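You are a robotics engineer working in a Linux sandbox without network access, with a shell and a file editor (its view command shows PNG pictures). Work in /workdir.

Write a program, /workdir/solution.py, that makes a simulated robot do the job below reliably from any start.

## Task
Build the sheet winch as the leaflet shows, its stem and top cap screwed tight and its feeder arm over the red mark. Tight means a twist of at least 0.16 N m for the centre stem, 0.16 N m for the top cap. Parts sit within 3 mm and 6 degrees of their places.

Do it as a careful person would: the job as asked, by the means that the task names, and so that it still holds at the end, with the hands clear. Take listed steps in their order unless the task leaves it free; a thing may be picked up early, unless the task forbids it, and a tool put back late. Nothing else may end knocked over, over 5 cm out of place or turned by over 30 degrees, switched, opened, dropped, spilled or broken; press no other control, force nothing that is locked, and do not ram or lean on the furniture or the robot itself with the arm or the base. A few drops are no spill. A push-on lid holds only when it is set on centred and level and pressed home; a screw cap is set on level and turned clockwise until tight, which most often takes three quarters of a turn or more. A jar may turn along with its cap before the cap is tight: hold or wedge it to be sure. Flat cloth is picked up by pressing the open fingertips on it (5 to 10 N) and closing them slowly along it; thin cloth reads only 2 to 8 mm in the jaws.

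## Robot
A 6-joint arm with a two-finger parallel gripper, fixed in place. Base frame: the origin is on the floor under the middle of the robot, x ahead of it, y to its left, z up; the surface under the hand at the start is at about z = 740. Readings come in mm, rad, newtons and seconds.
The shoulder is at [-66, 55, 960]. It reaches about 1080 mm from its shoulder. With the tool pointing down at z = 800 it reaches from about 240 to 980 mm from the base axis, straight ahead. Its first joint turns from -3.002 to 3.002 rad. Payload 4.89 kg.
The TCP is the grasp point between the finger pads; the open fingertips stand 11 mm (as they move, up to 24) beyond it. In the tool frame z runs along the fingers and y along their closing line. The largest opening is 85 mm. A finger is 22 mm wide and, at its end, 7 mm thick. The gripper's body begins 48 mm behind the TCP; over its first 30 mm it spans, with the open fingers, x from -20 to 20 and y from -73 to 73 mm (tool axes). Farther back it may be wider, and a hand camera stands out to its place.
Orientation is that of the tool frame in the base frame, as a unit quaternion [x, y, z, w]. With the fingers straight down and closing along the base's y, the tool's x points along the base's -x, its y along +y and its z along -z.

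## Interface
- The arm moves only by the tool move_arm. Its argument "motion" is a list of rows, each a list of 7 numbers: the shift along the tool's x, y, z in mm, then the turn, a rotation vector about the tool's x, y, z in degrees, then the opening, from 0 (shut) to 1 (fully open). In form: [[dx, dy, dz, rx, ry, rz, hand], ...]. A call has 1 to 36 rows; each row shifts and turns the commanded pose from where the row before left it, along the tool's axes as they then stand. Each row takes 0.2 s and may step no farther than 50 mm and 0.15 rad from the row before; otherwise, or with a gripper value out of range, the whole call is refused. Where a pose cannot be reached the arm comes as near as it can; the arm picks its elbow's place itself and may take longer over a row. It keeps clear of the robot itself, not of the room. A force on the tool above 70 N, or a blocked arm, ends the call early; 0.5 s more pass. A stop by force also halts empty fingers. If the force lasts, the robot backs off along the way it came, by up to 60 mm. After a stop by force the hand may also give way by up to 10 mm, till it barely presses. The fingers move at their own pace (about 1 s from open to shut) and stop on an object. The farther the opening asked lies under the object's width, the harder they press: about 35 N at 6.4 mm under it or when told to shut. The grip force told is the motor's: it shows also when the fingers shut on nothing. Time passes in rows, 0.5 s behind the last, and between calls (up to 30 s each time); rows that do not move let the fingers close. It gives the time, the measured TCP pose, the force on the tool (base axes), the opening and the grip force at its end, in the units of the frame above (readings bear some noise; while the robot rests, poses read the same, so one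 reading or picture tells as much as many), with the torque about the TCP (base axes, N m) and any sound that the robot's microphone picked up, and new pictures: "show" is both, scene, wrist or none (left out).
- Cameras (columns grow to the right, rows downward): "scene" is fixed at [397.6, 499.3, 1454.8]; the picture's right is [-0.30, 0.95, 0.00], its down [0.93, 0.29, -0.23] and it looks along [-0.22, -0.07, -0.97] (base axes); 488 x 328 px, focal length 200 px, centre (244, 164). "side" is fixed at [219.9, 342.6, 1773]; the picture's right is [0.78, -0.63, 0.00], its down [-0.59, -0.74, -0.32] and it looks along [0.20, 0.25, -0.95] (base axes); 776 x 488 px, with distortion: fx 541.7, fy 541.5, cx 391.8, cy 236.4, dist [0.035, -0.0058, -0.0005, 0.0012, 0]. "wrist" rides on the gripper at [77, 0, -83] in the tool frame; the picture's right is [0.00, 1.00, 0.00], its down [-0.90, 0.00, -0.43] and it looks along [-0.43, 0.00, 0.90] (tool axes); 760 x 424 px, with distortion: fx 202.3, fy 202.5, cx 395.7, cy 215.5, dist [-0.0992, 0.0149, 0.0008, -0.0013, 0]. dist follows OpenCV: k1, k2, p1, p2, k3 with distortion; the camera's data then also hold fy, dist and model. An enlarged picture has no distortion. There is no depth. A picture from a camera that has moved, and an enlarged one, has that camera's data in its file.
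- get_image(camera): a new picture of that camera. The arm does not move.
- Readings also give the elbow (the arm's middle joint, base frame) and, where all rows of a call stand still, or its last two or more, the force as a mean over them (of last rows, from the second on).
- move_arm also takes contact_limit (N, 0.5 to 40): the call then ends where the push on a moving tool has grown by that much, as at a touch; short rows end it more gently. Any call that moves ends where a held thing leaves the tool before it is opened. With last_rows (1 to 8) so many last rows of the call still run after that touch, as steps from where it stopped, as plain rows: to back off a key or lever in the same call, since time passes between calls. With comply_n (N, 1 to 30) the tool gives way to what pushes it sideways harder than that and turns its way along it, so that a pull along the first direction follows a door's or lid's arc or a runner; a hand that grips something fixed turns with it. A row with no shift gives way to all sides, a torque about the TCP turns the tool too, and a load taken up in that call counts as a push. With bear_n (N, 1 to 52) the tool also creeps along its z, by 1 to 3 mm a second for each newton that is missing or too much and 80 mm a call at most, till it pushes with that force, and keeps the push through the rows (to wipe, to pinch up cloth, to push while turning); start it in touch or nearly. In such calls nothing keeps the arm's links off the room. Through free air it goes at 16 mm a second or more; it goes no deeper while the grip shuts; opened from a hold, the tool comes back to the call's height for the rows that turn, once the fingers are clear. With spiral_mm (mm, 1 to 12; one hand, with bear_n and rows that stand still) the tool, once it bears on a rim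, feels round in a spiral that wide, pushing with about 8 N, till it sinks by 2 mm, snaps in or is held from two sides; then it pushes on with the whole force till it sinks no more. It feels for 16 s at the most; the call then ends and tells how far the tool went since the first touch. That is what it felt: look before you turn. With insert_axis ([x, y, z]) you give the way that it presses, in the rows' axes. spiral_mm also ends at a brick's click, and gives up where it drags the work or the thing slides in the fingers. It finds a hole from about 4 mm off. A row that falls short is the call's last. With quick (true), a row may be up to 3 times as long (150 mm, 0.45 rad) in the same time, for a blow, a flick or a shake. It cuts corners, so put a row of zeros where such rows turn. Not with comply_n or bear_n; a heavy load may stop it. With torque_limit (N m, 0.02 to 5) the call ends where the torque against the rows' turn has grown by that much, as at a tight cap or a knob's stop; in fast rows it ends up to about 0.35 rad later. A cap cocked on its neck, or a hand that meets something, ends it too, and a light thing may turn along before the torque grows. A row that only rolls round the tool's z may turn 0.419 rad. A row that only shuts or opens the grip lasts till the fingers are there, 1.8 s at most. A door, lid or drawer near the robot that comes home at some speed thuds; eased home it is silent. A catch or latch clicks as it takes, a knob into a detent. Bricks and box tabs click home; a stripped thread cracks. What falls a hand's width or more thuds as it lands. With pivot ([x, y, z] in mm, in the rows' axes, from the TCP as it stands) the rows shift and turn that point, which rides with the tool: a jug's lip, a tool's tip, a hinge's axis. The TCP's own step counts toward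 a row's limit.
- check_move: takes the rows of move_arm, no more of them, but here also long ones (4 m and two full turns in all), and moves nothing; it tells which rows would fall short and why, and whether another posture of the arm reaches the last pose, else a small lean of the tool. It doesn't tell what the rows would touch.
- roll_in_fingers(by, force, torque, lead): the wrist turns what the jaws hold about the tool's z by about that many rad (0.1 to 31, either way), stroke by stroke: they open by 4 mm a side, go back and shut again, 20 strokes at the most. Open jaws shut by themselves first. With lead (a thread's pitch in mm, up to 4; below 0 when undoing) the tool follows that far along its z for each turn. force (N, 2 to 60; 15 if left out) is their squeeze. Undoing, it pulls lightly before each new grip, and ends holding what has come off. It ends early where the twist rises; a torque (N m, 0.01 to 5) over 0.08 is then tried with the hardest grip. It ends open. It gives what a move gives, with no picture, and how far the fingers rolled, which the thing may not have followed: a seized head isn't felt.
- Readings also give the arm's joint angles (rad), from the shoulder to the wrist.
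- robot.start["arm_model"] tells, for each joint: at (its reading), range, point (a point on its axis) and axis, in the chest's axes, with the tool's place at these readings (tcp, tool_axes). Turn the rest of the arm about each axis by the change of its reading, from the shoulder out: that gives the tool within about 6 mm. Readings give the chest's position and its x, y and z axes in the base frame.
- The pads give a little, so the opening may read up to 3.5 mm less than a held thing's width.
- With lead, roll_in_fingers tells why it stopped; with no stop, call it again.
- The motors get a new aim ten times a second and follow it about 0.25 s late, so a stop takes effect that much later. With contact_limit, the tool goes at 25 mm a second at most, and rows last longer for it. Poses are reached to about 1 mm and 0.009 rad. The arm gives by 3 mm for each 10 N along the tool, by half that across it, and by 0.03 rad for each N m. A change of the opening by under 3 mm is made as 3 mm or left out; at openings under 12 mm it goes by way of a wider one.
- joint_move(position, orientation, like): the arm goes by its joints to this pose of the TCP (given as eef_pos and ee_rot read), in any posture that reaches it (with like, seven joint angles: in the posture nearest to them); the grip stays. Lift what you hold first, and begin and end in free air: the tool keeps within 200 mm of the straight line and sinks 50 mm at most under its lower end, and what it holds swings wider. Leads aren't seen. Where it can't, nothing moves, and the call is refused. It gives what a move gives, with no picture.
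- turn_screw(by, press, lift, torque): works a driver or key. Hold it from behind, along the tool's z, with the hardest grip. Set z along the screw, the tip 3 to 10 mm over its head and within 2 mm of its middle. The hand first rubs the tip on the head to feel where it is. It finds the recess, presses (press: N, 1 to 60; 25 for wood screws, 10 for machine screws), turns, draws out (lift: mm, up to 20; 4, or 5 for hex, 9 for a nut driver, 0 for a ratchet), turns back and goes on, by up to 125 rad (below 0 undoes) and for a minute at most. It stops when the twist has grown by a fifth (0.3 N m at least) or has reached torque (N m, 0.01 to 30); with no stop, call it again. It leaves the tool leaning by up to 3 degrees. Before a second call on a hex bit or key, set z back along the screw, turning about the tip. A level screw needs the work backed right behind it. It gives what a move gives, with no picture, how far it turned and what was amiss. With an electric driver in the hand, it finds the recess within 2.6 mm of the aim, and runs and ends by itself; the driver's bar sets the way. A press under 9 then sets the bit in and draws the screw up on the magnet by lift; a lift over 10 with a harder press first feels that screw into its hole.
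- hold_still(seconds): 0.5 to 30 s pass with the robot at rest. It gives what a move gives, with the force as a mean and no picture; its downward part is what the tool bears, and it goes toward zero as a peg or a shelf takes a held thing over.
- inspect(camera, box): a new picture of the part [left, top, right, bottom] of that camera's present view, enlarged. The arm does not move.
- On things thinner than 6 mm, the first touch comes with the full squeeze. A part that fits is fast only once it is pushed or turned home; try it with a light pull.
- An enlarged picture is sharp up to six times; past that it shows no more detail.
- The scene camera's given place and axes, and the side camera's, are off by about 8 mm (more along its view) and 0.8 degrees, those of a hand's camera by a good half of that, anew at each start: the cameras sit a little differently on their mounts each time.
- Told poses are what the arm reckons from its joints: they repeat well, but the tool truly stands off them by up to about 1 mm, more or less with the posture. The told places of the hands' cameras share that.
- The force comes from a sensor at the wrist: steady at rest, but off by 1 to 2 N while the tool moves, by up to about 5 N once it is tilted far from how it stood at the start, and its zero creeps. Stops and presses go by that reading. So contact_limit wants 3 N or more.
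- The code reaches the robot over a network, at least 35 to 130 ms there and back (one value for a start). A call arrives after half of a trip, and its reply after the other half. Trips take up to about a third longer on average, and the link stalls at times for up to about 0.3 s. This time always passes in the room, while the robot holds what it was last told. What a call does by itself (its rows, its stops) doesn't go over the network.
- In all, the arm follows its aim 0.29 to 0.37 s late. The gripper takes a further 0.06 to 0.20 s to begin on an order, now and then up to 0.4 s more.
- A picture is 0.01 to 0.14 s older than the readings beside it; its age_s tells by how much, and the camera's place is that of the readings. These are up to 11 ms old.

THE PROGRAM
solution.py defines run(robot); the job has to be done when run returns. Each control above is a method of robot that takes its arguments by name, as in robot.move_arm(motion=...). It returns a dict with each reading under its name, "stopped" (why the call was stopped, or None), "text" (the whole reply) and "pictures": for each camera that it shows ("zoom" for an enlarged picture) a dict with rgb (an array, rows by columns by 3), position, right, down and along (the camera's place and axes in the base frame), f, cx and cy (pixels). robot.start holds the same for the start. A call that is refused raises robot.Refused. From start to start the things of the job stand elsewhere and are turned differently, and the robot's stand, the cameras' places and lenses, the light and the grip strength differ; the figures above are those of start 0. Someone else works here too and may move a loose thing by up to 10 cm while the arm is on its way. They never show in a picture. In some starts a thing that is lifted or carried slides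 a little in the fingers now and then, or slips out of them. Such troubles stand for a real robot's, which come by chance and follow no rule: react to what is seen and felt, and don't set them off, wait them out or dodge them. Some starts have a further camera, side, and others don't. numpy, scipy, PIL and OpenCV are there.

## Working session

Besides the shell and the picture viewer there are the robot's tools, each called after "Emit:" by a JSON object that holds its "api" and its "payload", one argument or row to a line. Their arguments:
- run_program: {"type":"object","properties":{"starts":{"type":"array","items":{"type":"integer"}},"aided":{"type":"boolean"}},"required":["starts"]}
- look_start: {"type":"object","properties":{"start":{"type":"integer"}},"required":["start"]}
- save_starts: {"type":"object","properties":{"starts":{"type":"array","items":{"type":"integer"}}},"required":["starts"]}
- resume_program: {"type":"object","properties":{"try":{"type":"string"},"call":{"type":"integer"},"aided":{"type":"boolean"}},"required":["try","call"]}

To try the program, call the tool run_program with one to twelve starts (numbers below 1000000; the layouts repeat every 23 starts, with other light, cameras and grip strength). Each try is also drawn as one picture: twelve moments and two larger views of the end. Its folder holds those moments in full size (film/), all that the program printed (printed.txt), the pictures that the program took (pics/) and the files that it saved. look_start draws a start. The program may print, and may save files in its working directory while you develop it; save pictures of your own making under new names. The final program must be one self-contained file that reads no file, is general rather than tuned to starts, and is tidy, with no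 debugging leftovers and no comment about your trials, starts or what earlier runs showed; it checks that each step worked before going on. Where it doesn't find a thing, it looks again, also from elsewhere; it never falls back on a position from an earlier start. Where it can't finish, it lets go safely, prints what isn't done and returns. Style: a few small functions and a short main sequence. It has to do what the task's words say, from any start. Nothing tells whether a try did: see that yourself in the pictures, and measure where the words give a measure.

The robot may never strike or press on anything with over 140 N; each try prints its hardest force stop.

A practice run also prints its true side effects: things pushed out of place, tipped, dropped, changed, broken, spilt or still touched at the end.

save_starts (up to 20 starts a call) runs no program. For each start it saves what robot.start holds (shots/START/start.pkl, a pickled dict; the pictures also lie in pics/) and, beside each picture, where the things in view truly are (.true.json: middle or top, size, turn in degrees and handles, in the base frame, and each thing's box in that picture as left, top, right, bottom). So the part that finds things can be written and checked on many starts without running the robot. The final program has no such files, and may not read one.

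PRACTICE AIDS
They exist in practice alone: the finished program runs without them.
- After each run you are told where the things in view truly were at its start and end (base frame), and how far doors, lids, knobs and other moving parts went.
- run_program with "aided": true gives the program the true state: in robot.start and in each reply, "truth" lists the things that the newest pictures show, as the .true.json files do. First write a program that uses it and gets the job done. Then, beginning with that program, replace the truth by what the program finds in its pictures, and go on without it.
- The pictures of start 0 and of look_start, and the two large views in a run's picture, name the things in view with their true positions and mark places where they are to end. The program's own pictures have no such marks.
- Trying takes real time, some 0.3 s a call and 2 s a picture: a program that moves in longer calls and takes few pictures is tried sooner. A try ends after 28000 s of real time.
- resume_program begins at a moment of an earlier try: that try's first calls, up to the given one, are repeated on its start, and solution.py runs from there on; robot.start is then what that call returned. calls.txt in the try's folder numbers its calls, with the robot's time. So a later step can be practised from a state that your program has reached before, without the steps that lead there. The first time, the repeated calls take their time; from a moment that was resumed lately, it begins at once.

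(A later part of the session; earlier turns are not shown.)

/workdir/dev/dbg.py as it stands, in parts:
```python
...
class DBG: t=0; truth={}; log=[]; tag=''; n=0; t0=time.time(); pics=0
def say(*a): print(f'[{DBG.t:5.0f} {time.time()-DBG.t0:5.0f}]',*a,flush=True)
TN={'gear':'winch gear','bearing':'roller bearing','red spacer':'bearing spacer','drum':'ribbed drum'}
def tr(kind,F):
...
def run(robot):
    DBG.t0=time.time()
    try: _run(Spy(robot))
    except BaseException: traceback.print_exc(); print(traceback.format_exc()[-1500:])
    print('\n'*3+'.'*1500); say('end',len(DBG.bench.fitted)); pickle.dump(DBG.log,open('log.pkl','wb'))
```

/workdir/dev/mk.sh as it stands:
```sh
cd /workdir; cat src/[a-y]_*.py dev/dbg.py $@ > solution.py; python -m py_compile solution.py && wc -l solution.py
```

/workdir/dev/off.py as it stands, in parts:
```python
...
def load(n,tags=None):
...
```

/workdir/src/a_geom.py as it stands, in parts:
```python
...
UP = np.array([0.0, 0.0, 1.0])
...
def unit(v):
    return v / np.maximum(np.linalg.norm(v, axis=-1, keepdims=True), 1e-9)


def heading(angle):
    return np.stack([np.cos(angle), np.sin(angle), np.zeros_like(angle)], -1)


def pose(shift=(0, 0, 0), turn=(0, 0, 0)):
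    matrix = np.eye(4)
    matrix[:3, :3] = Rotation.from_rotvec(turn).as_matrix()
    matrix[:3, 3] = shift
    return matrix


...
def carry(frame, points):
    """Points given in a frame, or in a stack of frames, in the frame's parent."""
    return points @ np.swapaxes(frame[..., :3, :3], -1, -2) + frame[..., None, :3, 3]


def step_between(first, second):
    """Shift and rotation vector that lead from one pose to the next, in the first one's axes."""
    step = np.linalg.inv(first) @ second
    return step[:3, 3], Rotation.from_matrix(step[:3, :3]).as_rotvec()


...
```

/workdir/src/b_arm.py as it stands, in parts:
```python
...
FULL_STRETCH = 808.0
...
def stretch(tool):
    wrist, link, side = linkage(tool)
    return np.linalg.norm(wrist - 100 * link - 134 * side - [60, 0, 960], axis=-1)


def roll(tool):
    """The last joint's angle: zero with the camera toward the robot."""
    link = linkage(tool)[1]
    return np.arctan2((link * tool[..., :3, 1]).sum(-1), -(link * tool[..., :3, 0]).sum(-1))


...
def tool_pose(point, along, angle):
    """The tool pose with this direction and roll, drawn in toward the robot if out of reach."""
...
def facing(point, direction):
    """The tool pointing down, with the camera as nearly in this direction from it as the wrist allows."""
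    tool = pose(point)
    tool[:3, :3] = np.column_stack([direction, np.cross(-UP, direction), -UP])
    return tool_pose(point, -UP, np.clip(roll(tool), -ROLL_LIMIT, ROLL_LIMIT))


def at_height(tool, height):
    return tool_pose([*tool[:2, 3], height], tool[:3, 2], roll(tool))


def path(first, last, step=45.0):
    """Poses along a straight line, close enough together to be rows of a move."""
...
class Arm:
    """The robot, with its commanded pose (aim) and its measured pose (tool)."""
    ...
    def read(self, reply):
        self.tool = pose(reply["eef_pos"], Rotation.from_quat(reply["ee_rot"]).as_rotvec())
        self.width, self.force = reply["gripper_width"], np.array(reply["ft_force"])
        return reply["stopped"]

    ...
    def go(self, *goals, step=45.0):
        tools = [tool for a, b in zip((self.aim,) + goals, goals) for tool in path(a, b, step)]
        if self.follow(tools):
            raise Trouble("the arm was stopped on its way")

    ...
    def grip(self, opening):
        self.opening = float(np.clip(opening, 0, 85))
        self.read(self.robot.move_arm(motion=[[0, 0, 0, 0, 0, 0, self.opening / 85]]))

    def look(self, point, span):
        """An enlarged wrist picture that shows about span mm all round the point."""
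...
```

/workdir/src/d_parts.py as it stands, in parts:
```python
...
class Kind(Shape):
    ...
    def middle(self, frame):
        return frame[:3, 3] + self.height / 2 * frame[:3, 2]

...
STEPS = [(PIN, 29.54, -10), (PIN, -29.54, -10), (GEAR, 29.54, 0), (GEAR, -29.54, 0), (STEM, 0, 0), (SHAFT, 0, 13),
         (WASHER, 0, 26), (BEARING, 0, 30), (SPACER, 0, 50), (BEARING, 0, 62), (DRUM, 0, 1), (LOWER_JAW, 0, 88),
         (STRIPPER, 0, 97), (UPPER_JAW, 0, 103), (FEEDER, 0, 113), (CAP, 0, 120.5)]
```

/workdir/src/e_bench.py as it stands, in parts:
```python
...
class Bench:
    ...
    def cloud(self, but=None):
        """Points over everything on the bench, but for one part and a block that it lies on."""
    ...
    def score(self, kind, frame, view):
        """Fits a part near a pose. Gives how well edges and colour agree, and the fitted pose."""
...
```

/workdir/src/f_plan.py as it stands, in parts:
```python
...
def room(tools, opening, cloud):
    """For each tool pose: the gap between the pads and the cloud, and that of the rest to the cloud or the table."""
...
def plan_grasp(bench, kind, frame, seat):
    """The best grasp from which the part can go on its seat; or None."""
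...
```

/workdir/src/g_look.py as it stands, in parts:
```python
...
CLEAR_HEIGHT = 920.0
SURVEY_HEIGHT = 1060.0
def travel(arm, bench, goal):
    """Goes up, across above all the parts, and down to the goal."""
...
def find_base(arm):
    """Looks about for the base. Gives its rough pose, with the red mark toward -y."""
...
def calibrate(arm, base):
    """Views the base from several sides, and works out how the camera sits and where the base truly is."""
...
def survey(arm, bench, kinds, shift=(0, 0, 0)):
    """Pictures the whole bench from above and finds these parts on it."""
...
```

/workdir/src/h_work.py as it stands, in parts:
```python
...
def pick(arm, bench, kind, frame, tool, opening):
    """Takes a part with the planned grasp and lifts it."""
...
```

View /tmp/m1.png

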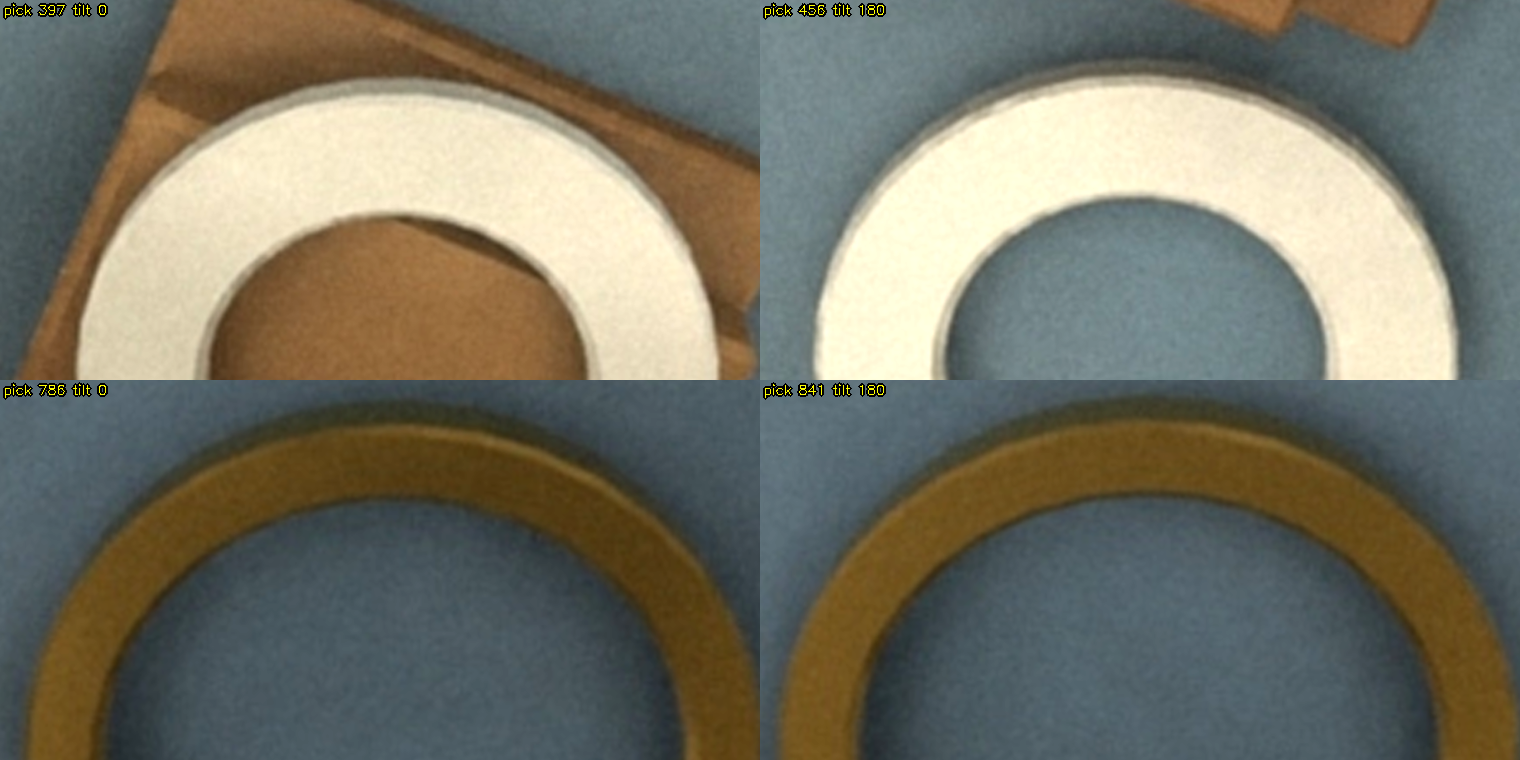

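```bash
cd /workdir; python - <<'E'
s=open('dev/dbg.py').read()
s=s.replace("def say(*a): print(f'[{DBG.t:5.0f} {time.time()-DBG.t0:5.0f}]',*a,flush=True)","def say(*a):\n    with open('log.txt','a') as f: print(f'[{DBG.t:5.0f} {time.time()-DBG.t0:5.0f}]',*a,file=f)")
s=s.replace("print('\\n'*3+'.'*1500); say('end',len(DBG.bench.fitted));","print('end',len(DBG.bench.fitted)); say('end',len(DBG.bench.fitted));")
s=s.replace("traceback.print_exc(); print(traceback.format_exc()[-1500:])","say(traceback.format_exc()); print(traceback.format_exc()[-300:])")
open('dev/dbg.py','w').write(s)
E
cat > dev/e9.py <<'E'

def two_views(arm,bench,point,span):
    best=None
    for angle in (0,0.75,-0.75,1.5,-1.5,2.3,-2.3):
        above=tool_pose([*point[:2],CLEAR_HEIGHT+30],-UP,angle)
        tools=np.array([above@pose([a,0,0]) for a in (-77,50)])
        w=min(room(tools,arm.opening,bench.cloud())[1].min(),15)-max(stretch(tools).max()-FULL_STRETCH,0)-abs(angle)
        if best is None or w>best[0]: best=(w,tools)
    out=[]
    for t in best[1]:
        travel(arm,bench,tool_pose(t[:3,3],-UP,roll(t))); out.append(arm.look(point,span))
    return out
def alltruth(arm):
    return arm.robot.get_image(camera='scene')['truth']
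def _run(robot):
    arm=Arm(robot); bench=calibrate(arm,find_base(arm)); survey(arm,bench,[s[0] for s in STEPS])
    rng=np.random.default_rng(int(bench.base[0,3]*100))
    for step in range(16):
        kind,seat=STEPS[step][0],bench.seat(step)
        try:
            fr=[f for k,f in bench.loose if k is kind]
            if not fr: continue
            m=kind.middle(fr[0]); far=np.hypot(m[0]-60,m[1])>760
            travel(arm,bench,tool_pose([*m[:2],m[2]+210],-UP,1.5*far))
            sc,frame=bench.score(kind,fr[0],arm.look(m,125))
            if sc<0.25: say('moved',kind.name); continue
            bench.loose=[(k,frame if f is fr[0] else f) for k,f in bench.loose]
            frame[2,3]=frame[2,3]-1 if kind.height<11 else frame[2,3]
            plan=plan_grasp(bench,kind,frame,seat)
            if plan is None: say('no plan',kind.name); continue
            pick(arm,bench,kind,frame,*plan)
            low=carry(arm.aim@np.linalg.inv(arm.load.grasp),kind.cloud)[:,2].min()
            top=at_height(arm.aim,arm.aim[2,3]+920-low); arm.go(top)
            goal=top[:3,3]+(np.r_[seat[:2,3],top[2,3]]-top[:3,3])*rng.uniform(0.1,1.0)
            tilt=rng.uniform(0,0.9)*(kind.height<100)
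            along=unit(top[:3,2]*np.cos(tilt)+np.sin(tilt)*heading(np.array(np.arctan2(goal[1],goal[0])+rng.uniform(-1,1)))) if top[2,2]<-0.9 else top[:3,2]
            tools=path(top,tool_pose(goal,along,roll(top)))
            if len(tools)>3:
                steps=[step_between(a,b) for a,b in zip([arm.aim]+tools,tools)]
                rows=[[*s.tolist(),*np.degrees(t).tolist(),(arm.opening if i<len(steps)-3 else min(kind.width+15,85))/85] for i,(s,t) in enumerate(steps)]
                arm.read(arm.robot.move_arm(motion=rows[:36])); arm.aim=arm.tool
            else: arm.go(tools[-1])
        except Trouble as e: pass
        if arm.load:
            drop=arm.tool@np.linalg.inv(arm.load.grasp); arm.grip(min(kind.width+15,85)); arm.load=None
            arm.go(tool_pose([*arm.aim[:2,3],max(arm.aim[2,3],950)],-UP,0)); arm.robot.hold_still(seconds=3)
            DBG.tag='drop'; arm.look(np.r_[drop[:2,3],750],125)
            T=alltruth(arm); DBG.log[-1]['drop']=(kind.name,drop,T)
            say('dropped',kind.name,kind.middle(drop),[(t['centre'],t['tilt']) for t in T if t['name']==TN.get(kind.name,kind.name)])
    arm.opening=60
    DBG.tag='survey2'
    for along in (475, 285, 95, -95, -285, -475):
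        spot, near, far = carry(bench.base, np.array([[along - 77, 20, 0], [along, -130, -15], [along, 170, -15]]))
        travel(arm, bench, facing([*spot[:2], SURVEY_HEIGHT], bench.base[:3, 0])); arm.look(near, 175); arm.look(far, 175)
    T={}
    for e in DBG.log[-12:]:
        for t in e['truth']: T[(t['name'],tuple(t['centre']))]=t
    names={TN.get(s[0].name,s[0].name):s[0] for s in STEPS}
    for t in T.values():
        if t['name'] in names and t['centre'][2]>700:
            DBG.tag='close'; k=names[t['name']]
            try:
                two_views(arm,bench,np.array(t['centre'])+rng.uniform(-8,8,3),max(k.radius,k.height/2)+35)
                DBG.log[-1]['part']=t
            except Trouble: pass
E
sh dev/mk.sh dev/e9.py
```

```text
1141 solution.py
```

Emit:
{"api": "run_program", "payload": {
  "starts": [0,1,2,3,4,5,7,9,10,11],
  "aided": true
}}

```text
start 0: the program ran to its end; ended at 200 s after 106 calls; force stops 0; side effects: sheet stem on the floor; picture: runs/015_start0/film.png
truly, at the start (base frame, mm): gear pin middle [430.0, 892.0, 754.0], turned -103.0 degrees; winch gear middle [230.0, 557.0, 747.0], turned -134.0 degrees; gear pin middle [352.0, 534.0, 754.0], turned 144.0 degrees; winch gear middle [322.0, 776.0, 747.0], turned -45.0 degrees; main shaft middle [266.0, 921.0, 807.0], turned -36.0 degrees; drum washer middle [243.0, 729.0, 756.0], turned -36.0 degrees; roller bearing middle [179.0, 837.0, 750.0], turned -171.0 degrees; roller bearing middle [191.0, 621.0, 750.0], turned 74.0 degrees; bearing spacer middle [96.0, 905.0, 746.0], turned 125.0 degrees; ribbed drum middle [615.0, 323.0, 795.0], turned -33.0 degrees; lower jaw middle [501.0, 470.0, 744.0], turned -175.0 degrees; stripper ring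 middle [644.0, 524.0, 743.0], turned -140.0 degrees; upper jaw middle [481.0, 818.0, 745.0], turned -38.0 degrees; feeder arm middle [379.0, 400.0, 744.0], turned 132.0 degrees; centre stem middle [245.0, 812.0, 760.0], turned 145.0 degrees; top cap middle [310.0, 495.0, 749.0], turned -178.0 degrees
truly, at the end (base frame, mm): gear pin middle [404.0, 871.0, 746.0], turned -98.0 degrees; winch gear middle [230.0, 557.0, 747.0], turned -134.0 degrees; gear pin middle [528.0, 700.0, 746.0], turned 124.0 degrees; winch gear middle [329.0, 781.0, 747.0], turned -49.0 degrees; main shaft middle [266.0, 921.0, 807.0], turned -36.0 degrees; drum washer middle [179.0, 740.0, 742.0], turned -73.0 degrees; roller bearing middle [179.0, 837.0, 750.0], turned -171.0 degrees; roller bearing middle [191.0, 621.0, 750.0], turned 74.0 degrees; bearing spacer middle [96.0, 905.0, 746.0], turned 125.0 degrees; ribbed drum middle [615.0, 323.0, 795.0], turned -33.0 degrees; lower jaw middle [501.0, 470.0, 744.0], turned -175.0 degrees; stripper ring middle [644.0, 524.0, 743.0], turned -140.0 degrees; upper jaw middle [481.0, 818.0, 745.0], turned -38.0 degrees; feeder arm middle [379.0, 400.0, 744.0], turned 132.0 degrees; centre stem middle [-121.0, 434.0, 20.0], turned 135.0 degrees; top cap middle [310.0, 495.0, 749.0], turned -178.0 degrees
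 in balls
    wrist, link, across = linkage(tools)
                          ~~~~~~~^^^^^^^
  File "solution.py", line 70, in linkage
    wrist = tool[..., :3, 3] - 242 * tool[..., :3, 2]
            ~~~~^^^^^^^^^^^^
IndexError: too many indices for array: array is 1-dimensional, but 2 were indexed

end 0

start 1: the program ran to its end; ended at 185 s after 103 calls; force stops 0; side effects: none; picture: runs/015_start1/film.png
truly, at the start (base frame, mm): gear pin middle [432.0, 598.0, 754.0], turned 60.0 degrees; winch gear middle [309.0, 403.0, 747.0], turned 104.0 degrees; gear pin middle [309.0, 605.0, 754.0], turned -97.0 degrees; winch gear middle [370.0, 441.0, 747.0], turned 71.0 degrees; main shaft middle [347.0, 770.0, 807.0], turned -69.0 degrees; drum washer middle [341.0, 545.0, 756.0], turned -37.0 degrees; roller bearing middle [250.0, 699.0, 750.0], turned -46.0 degrees; roller bearing middle [265.0, 578.0, 750.0], turned -56.0 degrees; bearing spacer middle [198.0, 554.0, 746.0], turned 49.0 degrees; ribbed drum middle [908.0, 442.0, 795.0], turned -15.0 degrees; lower jaw middle [658.0, 303.0, 744.0], turned -153.0 degrees; stripper ring middle [587.0, 210.0, 743.0], turned 91.0 degrees; upper jaw middle [474.0, 283.0, 745.0], turned -75.0 degrees; feeder arm middle [597.0, 560.0, 744.0], turned 7.0 degrees; centre stem middle [353.0, 917.0, 760.0], turned -37.0 degrees; top cap middle [431.0, 366.0, 749.0], turned 49.0 degrees
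truly, at the end (base frame, mm): gear pin middle [453.0, 589.0, 746.0], turned -45.0 degrees; winch gear middle [309.0, 403.0, 747.0], turned 104.0 degrees; gear pin middle [386.0, 538.0, 746.0], turned -6.0 degrees; winch gear middle [370.0, 441.0, 747.0], turned 71.0 degrees; main shaft middle [348.0, 770.0, 807.0], turned -69.0 degrees; drum washer middle [341.0, 545.0, 756.0], turned -37.0 degrees; roller bearing middle [250.0, 699.0, 750.0], turned -46.0 degrees; roller bearing middle [265.0, 578.0, 750.0], turned -56.0 degrees; bearing spacer middle [198.0, 554.0, 746.0], turned 49.0 degrees; ribbed drum middle [908.0, 442.0, 795.0], turned -15.0 degrees; lower jaw middle [658.0, 303.0, 744.0], turned -153.0 degrees; stripper ring middle [587.0, 210.0, 743.0], turned 91.0 degrees; upper jaw middle [474.0, 283.0, 745.0], turned -75.0 degrees; feeder arm middle [597.0, 560.0, 744.0], turned 7.0 degrees; centre stem middle [458.0, 630.0, 760.0], turned -64.0 degrees; top cap middle [431.0, 366.0, 749.0], turned 49.0 degrees
 in balls
    wrist, link, across = linkage(tools)
                          ~~~~~~~^^^^^^^
  File "solution.py", line 70, in linkage
    wrist = tool[..., :3, 3] - 242 * tool[..., :3, 2]
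            ~~~~^^^^^^^^^^^^
IndexError: too many indices for array: array is 1-dimensional, but 2 were indexed

end 0

start 2: the program ran to its end; ended at 163 s after 83 calls; force stops 0; side effects: none; picture: runs/015_start2/film.png
truly, at the start (base frame, mm): gear pin middle [430.0, 691.0, 754.0], turned 13.0 degrees; winch gear middle [449.0, 362.0, 747.0], turned 73.0 degrees; gear pin middle [411.0, 480.0, 754.0], turned 51.0 degrees; winch gear middle [237.0, 603.0, 747.0], turned -34.0 degrees; main shaft middle [431.0, 853.0, 807.0], turned -61.0 degrees; drum washer middle [339.0, 633.0, 756.0], turned -40.0 degrees; roller bearing middle [284.0, 528.0, 750.0], turned 179.0 degrees; roller bearing middle [284.0, 812.0, 750.0], turned 27.0 degrees; bearing spacer middle [367.0, 710.0, 746.0], turned 175.0 degrees; ribbed drum middle [861.0, 457.0, 795.0], turned 23.0 degrees; lower jaw middle [328.0, 450.0, 744.0], turned 43.0 degrees; stripper ring middle [572.0, 437.0, 743.0], turned -106.0 degrees; upper jaw middle [632.0, 601.0, 745.0], turned -83.0 degrees; feeder arm middle [522.0, 293.0, 744.0], turned -149.0 degrees; centre stem middle [158.0, 764.0, 760.0], turned 116.0 degrees; top cap middle [778.0, 287.0, 749.0], turned 71.0 degrees
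truly, at the end (base frame, mm): gear pin middle [429.0, 658.0, 746.0], turned 45.0 degrees; winch gear middle [449.0, 362.0, 747.0], turned 73.0 degrees; gear pin middle [487.0, 522.0, 768.0], turned 105.0 degrees; winch gear middle [237.0, 603.0, 747.0], turned -34.0 degrees; main shaft middle [431.0, 853.0, 807.0], turned -61.0 degrees; drum washer middle [339.0, 633.0, 756.0], turned -40.0 degrees; roller bearing middle [284.0, 528.0, 750.0], turned 179.0 degrees; roller bearing middle [284.0, 812.0, 750.0], turned 27.0 degrees; bearing spacer middle [367.0, 710.0, 746.0], turned 175.0 degrees; ribbed drum middle [861.0, 457.0, 795.0], turned 23.0 degrees; lower jaw middle [328.0, 450.0, 744.0], turned 43.0 degrees; stripper ring middle [572.0, 437.0, 743.0], turned -106.0 degrees; upper jaw middle [632.0, 601.0, 745.0], turned -83.0 degrees; feeder arm middle [522.0, 293.0, 744.0], turned -149.0 degrees; centre stem middle [158.0, 764.0, 760.0], turned 116.0 degrees; top cap middle [778.0, 287.0, 749.0], turned 71.0 degrees
 in balls
    wrist, link, across = linkage(tools)
                          ~~~~~~~^^^^^^^
  File "solution.py", line 70, in linkage
    wrist = tool[..., :3, 3] - 242 * tool[..., :3, 2]
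            ~~~~^^^^^^^^^^^^
IndexError: too many indices for array: array is 1-dimensional, but 2 were indexed

end 0

start 3: the program ran to its end; ended at 187 s after 102 calls; force stops 0; side effects: none; picture: runs/015_start3/film.png
truly, at the start (base frame, mm): gear pin middle [518.0, 464.0, 754.0], turned -133.0 degrees; winch gear middle [259.0, 939.0, 747.0], turned -18.0 degrees; gear pin middle [287.0, 794.0, 754.0], turned -76.0 degrees; winch gear middle [177.0, 485.0, 747.0], turned 35.0 degrees; main shaft middle [192.0, 696.0, 807.0], turned -50.0 degrees; drum washer middle [174.0, 575.0, 756.0], turned -70.0 degrees; roller bearing middle [95.0, 549.0, 750.0], turned 62.0 degrees; roller bearing middle [6.0, 624.0, 750.0], turned 127.0 degrees; bearing spacer middle [485.0, 557.0, 746.0], turned -28.0 degrees; ribbed drum middle [719.0, 317.0, 795.0], turned -140.0 degrees; lower jaw middle [583.0, 207.0, 744.0], turned 100.0 degrees; stripper ring middle [570.0, 58.0, 743.0], turned -148.0 degrees; upper jaw middle [498.0, 322.0, 745.0], turned 76.0 degrees; feeder arm middle [251.0, 516.0, 748.0], turned -120.0 degrees; centre stem middle [69.0, 860.0, 760.0], turned -65.0 degrees; top cap middle [361.0, 672.0, 749.0], turned -33.0 degrees
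truly, at the end (base frame, mm): gear pin middle [490.0, 472.0, 746.0], turned -86.0 degrees; winch gear middle [259.0, 939.0, 747.0], turned -18.0 degrees; gear pin middle [254.0, 678.0, 746.0], turned -153.0 degrees; winch gear middle [177.0, 485.0, 747.0], turned 35.0 degrees; main shaft middle [193.0, 694.0, 807.0], turned -49.0 degrees; drum washer middle [174.0, 575.0, 756.0], turned -70.0 degrees; roller bearing middle [95.0, 549.0, 750.0], turned 62.0 degrees; roller bearing middle [4.0, 621.0, 750.0], turned 127.0 degrees; bearing spacer middle [485.0, 557.0, 746.0], turned -28.0 degrees; ribbed drum middle [719.0, 317.0, 795.0], turned -140.0 degrees; lower jaw middle [583.0, 207.0, 744.0], turned 100.0 degrees; stripper ring middle [570.0, 58.0, 743.0], turned -148.0 degrees; upper jaw middle [498.0, 322.0, 745.0], turned 76.0 degrees; feeder arm middle [251.0, 516.0, 748.0], turned -120.0 degrees; centre stem middle [76.0, 623.0, 760.0], turned -107.0 degrees; top cap middle [361.0, 672.0, 749.0], turned -33.0 degrees
 in balls
    wrist, link, across = linkage(tools)
                          ~~~~~~~^^^^^^^
  File "solution.py", line 70, in linkage
    wrist = tool[..., :3, 3] - 242 * tool[..., :3, 2]
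            ~~~~^^^^^^^^^^^^
IndexError: too many indices for array: array is 1-dimensional, but 2 were indexed

end 0

start 4: the program ran to its end; ended at 205 s after 101 calls; force stops 0; side effects: none; picture: runs/015_start4/film.png
truly, at the start (base frame, mm): gear pin middle [574.0, 576.0, 754.0], turned -103.0 degrees; winch gear middle [571.0, 379.0, 747.0], turned 121.0 degrees; gear pin middle [208.0, 747.0, 754.0], turned 18.0 degrees; winch gear middle [322.0, 631.0, 747.0], turned -28.0 degrees; main shaft middle [371.0, 771.0, 807.0], turned -57.0 degrees; drum washer middle [238.0, 617.0, 756.0], turned -10.0 degrees; roller bearing middle [158.0, 478.0, 750.0], turned -115.0 degrees; roller bearing middle [511.0, 643.0, 750.0], turned -26.0 degrees; bearing spacer middle [116.0, 656.0, 746.0], turned 146.0 degrees; ribbed drum middle [723.0, 283.0, 795.0], turned 50.0 degrees; lower jaw middle [536.0, 130.0, 744.0], turned 16.0 degrees; stripper ring middle [676.0, 118.0, 743.0], turned -121.0 degrees; upper jaw middle [260.0, 407.0, 745.0], turned -45.0 degrees; feeder arm middle [481.0, 342.0, 744.0], turned -159.0 degrees; centre stem middle [123.0, 772.0, 760.0], turned -91.0 degrees; top cap middle [743.0, 412.0, 749.0], turned -171.0 degrees
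truly, at the end (base frame, mm): gear pin middle [497.0, 560.0, 746.0], turned -19.0 degrees; winch gear middle [571.0, 379.0, 747.0], turned 121.0 degrees; gear pin middle [272.0, 702.0, 746.0], turned -81.0 degrees; winch gear middle [322.0, 631.0, 747.0], turned -28.0 degrees; main shaft middle [371.0, 771.0, 807.0], turned -57.0 degrees; drum washer middle [238.0, 617.0, 756.0], turned -10.0 degrees; roller bearing middle [158.0, 478.0, 750.0], turned -115.0 degrees; roller bearing middle [511.0, 643.0, 750.0], turned -26.0 degrees; bearing spacer middle [116.0, 656.0, 746.0], turned 146.0 degrees; ribbed drum middle [723.0, 283.0, 795.0], turned 50.0 degrees; lower jaw middle [536.0, 130.0, 744.0], turned 16.0 degrees; stripper ring middle [676.0, 118.0, 743.0], turned -121.0 degrees; upper jaw middle [260.0, 407.0, 745.0], turned -45.0 degrees; feeder arm middle [481.0, 342.0, 744.0], turned -159.0 degrees; centre stem middle [143.0, 688.0, 760.0], turned -95.0 degrees; top cap middle [743.0, 412.0, 749.0], turned -171.0 degrees
 in balls
    wrist, link, across = linkage(tools)
                          ~~~~~~~^^^^^^^
  File "solution.py", line 70, in linkage
    wrist = tool[..., :3, 3] - 242 * tool[..., :3, 2]
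            ~~~~^^^^^^^^^^^^
IndexError: too many indices for array: array is 1-dimensional, but 2 were indexed

end 0

start 5: the program ran to its end; ended at 188 s after 101 calls; force stops 0; side effects: none; picture: runs/015_start5/film.png
truly, at the start (base frame, mm): gear pin middle [455.0, 597.0, 754.0], turned -99.0 degrees; winch gear middle [208.0, 983.0, 747.0], turned 121.0 degrees; gear pin middle [265.0, 777.0, 754.0], turned -93.0 degrees; winch gear middle [5.0, 869.0, 747.0], turned 134.0 degrees; main shaft middle [252.0, 890.0, 807.0], turned -50.0 degrees; drum washer middle [232.0, 703.0, 756.0], turned -42.0 degrees; roller bearing middle [45.0, 790.0, 750.0], turned -41.0 degrees; roller bearing middle [81.0, 515.0, 750.0], turned -52.0 degrees; bearing spacer middle [110.0, 664.0, 746.0], turned 155.0 degrees; ribbed drum middle [629.0, 455.0, 795.0], turned 111.0 degrees; lower jaw middle [398.0, 293.0, 744.0], turned -2.0 degrees; stripper ring middle [538.0, 233.0, 743.0], turned -6.0 degrees; upper jaw middle [263.0, 419.0, 745.0], turned 28.0 degrees; feeder arm middle [518.0, 389.0, 744.0], turned -59.0 degrees; centre stem middle [13.0, 953.0, 760.0], turned -130.0 degrees; top cap middle [436.0, 689.0, 749.0], turned -66.0 degrees
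truly, at the end (base frame, mm): gear pin middle [402.0, 688.0, 746.0], turned 45.0 degrees; winch gear middle [208.0, 983.0, 747.0], turned 121.0 degrees; gear pin middle [277.0, 748.0, 746.0], turned -122.0 degrees; winch gear middle [5.0, 869.0, 747.0], turned 134.0 degrees; main shaft middle [252.0, 890.0, 807.0], turned -50.0 degrees; drum washer middle [232.0, 703.0, 756.0], turned -42.0 degrees; roller bearing middle [45.0, 790.0, 750.0], turned -41.0 degrees; roller bearing middle [81.0, 515.0, 750.0], turned -52.0 degrees; bearing spacer middle [110.0, 664.0, 746.0], turned 155.0 degrees; ribbed drum middle [629.0, 455.0, 795.0], turned 111.0 degrees; lower jaw middle [398.0, 293.0, 744.0], turned -2.0 degrees; stripper ring middle [538.0, 233.0, 743.0], turned -6.0 degrees; upper jaw middle [263.0, 419.0, 745.0], turned 28.0 degrees; feeder arm middle [518.0, 389.0, 744.0], turned -59.0 degrees; centre stem middle [181.0, 704.0, 760.0], turned -142.0 degrees; top cap middle [436.0, 689.0, 749.0], turned -66.0 degrees
 in balls
    wrist, link, across = linkage(tools)
                          ~~~~~~~^^^^^^^
  File "solution.py", line 70, in linkage
    wrist = tool[..., :3, 3] - 242 * tool[..., :3, 2]
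            ~~~~^^^^^^^^^^^^
IndexError: too many indices for array: array is 1-dimensional, but 2 were indexed

end 0

start 7: the program ran to its end; ended at 196 s after 102 calls; force stops 0; side effects: none; picture: runs/015_start7/film.png
truly, at the start (base frame, mm): gear pin middle [485.0, 656.0, 754.0], turned -155.0 degrees; winch gear middle [307.0, 443.0, 747.0], turned -44.0 degrees; gear pin middle [256.0, 400.0, 754.0], turned -52.0 degrees; winch gear middle [142.0, 438.0, 747.0], turned 59.0 degrees; main shaft middle [355.0, 720.0, 807.0], turned -44.0 degrees; drum washer middle [263.0, 522.0, 756.0], turned -54.0 degrees; roller bearing middle [111.0, 740.0, 750.0], turned -55.0 degrees; roller bearing middle [358.0, 907.0, 750.0], turned -84.0 degrees; bearing spacer middle [434.0, 754.0, 746.0], turned -151.0 degrees; ribbed drum middle [836.0, 328.0, 795.0], turned -116.0 degrees; lower jaw middle [582.0, 138.0, 744.0], turned 6.0 degrees; stripper ring middle [545.0, 299.0, 743.0], turned -55.0 degrees; upper jaw middle [369.0, 340.0, 745.0], turned 6.0 degrees; feeder arm middle [473.0, 234.0, 744.0], turned 64.0 degrees; centre stem middle [312.0, 544.0, 760.0], turned 25.0 degrees; top cap middle [608.0, 474.0, 749.0], turned -88.0 degrees
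truly, at the end (base frame, mm): gear pin middle [458.0, 567.0, 752.0], turned 135.0 degrees; winch gear middle [284.0, 433.0, 747.0], turned -47.0 degrees; gear pin middle [385.0, 438.0, 761.0], turned -103.0 degrees; winch gear middle [142.0, 438.0, 747.0], turned 59.0 degrees; main shaft middle [355.0, 720.0, 807.0], turned -44.0 degrees; drum washer middle [263.0, 522.0, 756.0], turned -54.0 degrees; roller bearing middle [111.0, 740.0, 750.0], turned -55.0 degrees; roller bearing middle [358.0, 907.0, 750.0], turned -84.0 degrees; bearing spacer middle [434.0, 754.0, 746.0], turned -151.0 degrees; ribbed drum middle [836.0, 328.0, 795.0], turned -116.0 degrees; lower jaw middle [582.0, 138.0, 744.0], turned 6.0 degrees; stripper ring middle [545.0, 299.0, 743.0], turned -55.0 degrees; upper jaw middle [369.0, 340.0, 745.0], turned 6.0 degrees; feeder arm middle [473.0, 234.0, 744.0], turned 64.0 degrees; centre stem middle [313.0, 418.0, 760.0], turned -170.0 degrees; top cap middle [608.0, 474.0, 749.0], turned -88.0 degrees
 in balls
    wrist, link, across = linkage(tools)
                          ~~~~~~~^^^^^^^
  File "solution.py", line 70, in linkage
    wrist = tool[..., :3, 3] - 242 * tool[..., :3, 2]
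            ~~~~^^^^^^^^^^^^
IndexError: too many indices for array: array is 1-dimensional, but 2 were indexed

end 0

start 9: the program ran to its end; ended at 179 s after 100 calls; force stops 0; side effects: none; picture: runs/015_start9/film.png
truly, at the start (base frame, mm): gear pin middle [672.0, 548.0, 754.0], turned 113.0 degrees; winch gear middle [634.0, 401.0, 747.0], turned -109.0 degrees; gear pin middle [741.0, 206.0, 754.0], turned 7.0 degrees; winch gear middle [582.0, 496.0, 747.0], turned -170.0 degrees; main shaft middle [715.0, 367.0, 807.0], turned -82.0 degrees; drum washer middle [535.0, 262.0, 756.0], turned -71.0 degrees; roller bearing middle [750.0, 574.0, 750.0], turned 54.0 degrees; roller bearing middle [616.0, 330.0, 750.0], turned -165.0 degrees; bearing spacer middle [433.0, 59.0, 746.0], turned 118.0 degrees; ribbed drum middle [818.0, -253.0, 795.0], turned 115.0 degrees; lower jaw middle [556.0, -87.0, 744.0], turned 50.0 degrees; stripper ring middle [574.0, -233.0, 743.0], turned -99.0 degrees; upper jaw middle [399.0, -283.0, 745.0], turned -17.0 degrees; feeder arm middle [649.0, 47.0, 748.0], turned 97.0 degrees; centre stem middle [580.0, 421.0, 760.0], turned -69.0 degrees; top cap middle [459.0, -20.0, 749.0], turned 52.0 degrees
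truly, at the end (base frame, mm): gear pin middle [655.0, 259.0, 746.0], turned 96.0 degrees; winch gear middle [634.0, 401.0, 747.0], turned -110.0 degrees; gear pin middle [718.0, 167.0, 746.0], turned -33.0 degrees; winch gear middle [582.0, 496.0, 747.0], turned -170.0 degrees; main shaft middle [715.0, 367.0, 807.0], turned -82.0 degrees; drum washer middle [535.0, 260.0, 756.0], turned -72.0 degrees; roller bearing middle [750.0, 574.0, 750.0], turned 54.0 degrees; roller bearing middle [643.0, 335.0, 750.0], turned -144.0 degrees; bearing spacer middle [433.0, 59.0, 746.0], turned 118.0 degrees; ribbed drum middle [818.0, -253.0, 795.0], turned 115.0 degrees; lower jaw middle [556.0, -87.0, 744.0], turned 50.0 degrees; stripper ring middle [574.0, -233.0, 743.0], turned -99.0 degrees; upper jaw middle [399.0, -283.0, 745.0], turned -17.0 degrees; feeder arm middle [649.0, 47.0, 748.0], turned 97.0 degrees; centre stem middle [611.0, 314.0, 770.0], turned -69.0 degrees; top cap middle [459.0, -20.0, 749.0], turned 52.0 degrees
 in balls
    wrist, link, across = linkage(tools)
                          ~~~~~~~^^^^^^^
  File "solution.py", line 70, in linkage
    wrist = tool[..., :3, 3] - 242 * tool[..., :3, 2]
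            ~~~~^^^^^^^^^^^^
IndexError: too many indices for array: array is 1-dimensional, but 2 were indexed

end 0

start 10: the program ran to its end; ended at 210 s after 104 calls; force stops 0; side effects: none; picture: runs/015_start10/film.png
truly, at the start (base frame, mm): gear pin middle [474.0, 782.0, 754.0], turned -58.0 degrees; winch gear middle [396.0, 831.0, 747.0], turned -63.0 degrees; gear pin middle [515.0, 773.0, 754.0], turned 33.0 degrees; winch gear middle [550.0, 707.0, 747.0], turned 31.0 degrees; main shaft middle [330.0, 802.0, 807.0], turned -49.0 degrees; drum washer middle [295.0, 708.0, 756.0], turned -39.0 degrees; roller bearing middle [94.0, 731.0, 750.0], turned 31.0 degrees; roller bearing middle [143.0, 856.0, 750.0], turned 80.0 degrees; bearing spacer middle [309.0, 580.0, 746.0], turned -8.0 degrees; ribbed drum middle [884.0, 475.0, 795.0], turned 92.0 degrees; lower jaw middle [750.0, 340.0, 744.0], turned -132.0 degrees; stripper ring middle [607.0, 540.0, 743.0], turned 39.0 degrees; upper jaw middle [340.0, 411.0, 745.0], turned -17.0 degrees; feeder arm middle [622.0, 630.0, 744.0], turned -142.0 degrees; centre stem middle [230.0, 634.0, 760.0], turned -96.0 degrees; top cap middle [550.0, 376.0, 749.0], turned -151.0 degrees
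truly, at the end (base frame, mm): gear pin middle [558.0, 739.0, 746.0], turned -55.0 degrees; winch gear middle [396.0, 831.0, 747.0], turned -63.0 degrees; gear pin middle [501.0, 752.0, 746.0], turned -12.0 degrees; winch gear middle [550.0, 707.0, 747.0], turned 31.0 degrees; main shaft middle [330.0, 802.0, 807.0], turned -49.0 degrees; drum washer middle [295.0, 708.0, 756.0], turned -39.0 degrees; roller bearing middle [94.0, 731.0, 750.0], turned 31.0 degrees; roller bearing middle [143.0, 856.0, 750.0], turned 80.0 degrees; bearing spacer middle [286.0, 573.0, 746.0], turned -29.0 degrees; ribbed drum middle [884.0, 475.0, 795.0], turned 92.0 degrees; lower jaw middle [750.0, 340.0, 744.0], turned -132.0 degrees; stripper ring middle [607.0, 540.0, 743.0], turned 39.0 degrees; upper jaw middle [340.0, 411.0, 745.0], turned -17.0 degrees; feeder arm middle [622.0, 630.0, 744.0], turned -142.0 degrees; centre stem middle [309.0, 617.0, 760.0], turned 25.0 degrees; top cap middle [550.0, 376.0, 749.0], turned -151.0 degrees
 in balls
    wrist, link, across = linkage(tools)
                          ~~~~~~~^^^^^^^
  File "solution.py", line 70, in linkage
    wrist = tool[..., :3, 3] - 242 * tool[..., :3, 2]
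            ~~~~^^^^^^^^^^^^
IndexError: too many indices for array: array is 1-dimensional, but 2 were indexed

end 0

start 11: the program ran to its end; ended at 196 s after 95 calls; force stops 0; side effects: none; picture: runs/015_start11/film.png
truly, at the start (base frame, mm): gear pin middle [666.0, 518.0, 754.0], turned 114.0 degrees; winch gear middle [748.0, 485.0, 747.0], turned 146.0 degrees; gear pin middle [454.0, 942.0, 754.0], turned 82.0 degrees; winch gear middle [551.0, 586.0, 747.0], turned 35.0 degrees; main shaft middle [398.0, 773.0, 807.0], turned -46.0 degrees; drum washer middle [334.0, 541.0, 756.0], turned -56.0 degrees; roller bearing middle [182.0, 802.0, 750.0], turned 38.0 degrees; roller bearing middle [227.0, 575.0, 750.0], turned 62.0 degrees; bearing spacer middle [292.0, 650.0, 746.0], turned 80.0 degrees; ribbed drum middle [793.0, 358.0, 795.0], turned 134.0 degrees; lower jaw middle [637.0, 458.0, 744.0], turned 134.0 degrees; stripper ring middle [894.0, 424.0, 743.0], turned 171.0 degrees; upper jaw middle [627.0, 303.0, 745.0], turned -132.0 degrees; feeder arm middle [632.0, 147.0, 744.0], turned -179.0 degrees; centre stem middle [574.0, 636.0, 760.0], turned -133.0 degrees; top cap middle [502.0, 277.0, 749.0], turned -137.0 degrees
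truly, at the end (base frame, mm): gear pin middle [755.0, 511.0, 746.0], turned 126.0 degrees; winch gear middle [748.0, 485.0, 747.0], turned 146.0 degrees; gear pin middle [555.0, 787.0, 746.0], turned 57.0 degrees; winch gear middle [551.0, 586.0, 747.0], turned 35.0 degrees; main shaft middle [398.0, 773.0, 807.0], turned -46.0 degrees; drum washer middle [334.0, 541.0, 756.0], turned -56.0 degrees; roller bearing middle [182.0, 802.0, 750.0], turned 38.0 degrees; roller bearing middle [227.0, 575.0, 750.0], turned 62.0 degrees; bearing spacer middle [292.0, 650.0, 746.0], turned 80.0 degrees; ribbed drum middle [793.0, 358.0, 795.0], turned 134.0 degrees; lower jaw middle [637.0, 458.0, 744.0], turned 134.0 degrees; stripper ring middle [894.0, 424.0, 743.0], turned 171.0 degrees; upper jaw middle [627.0, 303.0, 745.0], turned -132.0 degrees; feeder arm middle [632.0, 147.0, 744.0], turned -179.0 degrees; centre stem middle [578.0, 638.0, 760.0], turned -131.0 degrees; top cap middle [502.0, 277.0, 749.0], turned -137.0 degrees
 in balls
    wrist, link, across = linkage(tools)
                          ~~~~~~~^^^^^^^
  File "solution.py", line 70, in linkage
    wrist = tool[..., :3, 3] - 242 * tool[..., :3, 2]
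            ~~~~^^^^^^^^^^^^
IndexError: too many indices for array: array is 1-dimensional, but 2 were indexed

end 0
```

```bash
cd /workdir; python - <<'E'
s=open('dev/e9.py').read()
s=s.replace("        kind,seat=STEPS[step][0],bench.seat(step)\n","        kind,seat=STEPS[step][0],bench.seat(step); bench.fitted=[(STEPS[k][0],bench.seat(k)) for k in range(step)]\n")
s=s.replace("    arm.opening=60\n","    arm.opening=60; bench.fitted=[]\n")
s=s.replace("except Trouble as e: pass","except Exception as e: say('exc',repr(e))")
s=s.replace("except Trouble: pass","except Exception as e: say('exc',repr(e))")
open('dev/e9.py','w').write(s)
E
sh dev/mk.sh dev/e9.py; grep -h dropped runs/015_*/log.txt | cut -c15-200 | head -40; rm -rf runs/015_*/pics
```

```text
1141 solution.py
dropped gear pin [377.3 600.7 934.4] [([430.0, 892.0, 754.0], 0), ([528.0, 700.0, 746.0], 90)]
dropped gear pin [429.5 872.4 935.7] [([404.0, 871.0, 746.0], 90), ([528.0, 700.0, 746.0], 90)]
dropped centre stem [320.1 743.2 939.5] [([-121.0, 434.0, 20.0], 96)]
dropped gear pin [433.  541.6 940.9] [([432.0, 598.0, 754.0], 0), ([386.0, 538.0, 746.0], 90)]
dropped gear pin [440.  587.1 937.2] [([431.0, 609.0, 746.0], 90), ([386.0, 538.0, 746.0], 90)]
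dropped centre stem [448.9 676.1 939.9] [([458.0, 630.0, 760.0], 96)]
dropped gear pin [482.7 671.4 937.9] [([474.0, 782.0, 754.0], 0), ([501.0, 752.0, 746.0], 90)]
dropped gear pin [445.6 689.2 934.7] [([558.0, 739.0, 746.0], 90), ([501.0, 752.0, 746.0], 90)]
dropped centre stem [378.3 616.1 940.2] [([309.0, 617.0, 760.0], 96)]
dropped gear pin [469.2 763.5 935.5] [([666.0, 518.0, 754.0], 0), ([555.0, 787.0, 746.0], 90)]
dropped gear pin [534.4 519.  934.2] [([755.0, 511.0, 746.0], 90), ([555.0, 787.0, 746.0], 90)]
dropped centre stem [572.8 636.3 793.7] [([578.0, 638.0, 760.0], 96)]
dropped gear pin [471.7 519.9 934.6] [([430.0, 691.0, 754.0], 0), ([487.0, 522.0, 768.0], 90)]
dropped gear pin [444.5 643.9 934.5] [([429.0, 658.0, 746.0], 90), ([487.0, 522.0, 768.0], 90)]
dropped gear pin [386.  478.1 936.1] [([490.0, 472.0, 746.0], 90), ([287.0, 794.0, 754.0], 0)]
dropped gear pin [315.2 623.3 937.6] [([490.0, 472.0, 746.0], 90), ([254.0, 678.0, 746.0], 90)]
dropped centre stem [181.  702.7 940.3] [([76.0, 623.0, 760.0], 96)]
dropped gear pin [323.2 618.1 935.5] [([574.0, 576.0, 754.0], 0), ([272.0, 702.0, 746.0], 90)]
dropped gear pin [408.9 524.6 937. ] [([497.0, 560.0, 746.0], 90), ([272.0, 702.0, 746.0], 90)]
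dropped centre stem [271.4 639.  940.2] [([143.0, 688.0, 760.0], 96)]
dropped gear pin [299.7 658.6 936.6] [([455.0, 597.0, 754.0], 0), ([277.0, 748.0, 746.0], 90)]
dropped gear pin [316.3 631.5 939.3] [([402.0, 688.0, 746.0], 90), ([277.0, 748.0, 746.0], 90)]
dropped centre stem [226.6 697.2 940.4] [([181.0, 704.0, 760.0], 96)]
dropped gear pin [468.4 445.7 935.9] [([485.0, 656.0, 754.0], 0), ([385.0, 438.0, 761.0], 49)]
dropped gear pin [427.5 485.5 935.8] [([458.0, 567.0, 752.0], 60), ([385.0, 438.0, 761.0], 49)]
dropped centre stem [351.3 522.3 940.3] [([313.0, 418.0, 760.0], 96)]
dropped gear pin [604.6 154.9 935.3] [([655.0, 259.0, 746.0], 90), ([741.0, 206.0, 754.0], 0)]
dropped gear pin [688.9 193.9 939.7] [([655.0, 259.0, 746.0], 90), ([718.0, 167.0, 746.0], 90)]
dropped centre stem [576.9 248.8 939.5] [([611.0, 314.0, 770.0], 81)]
```

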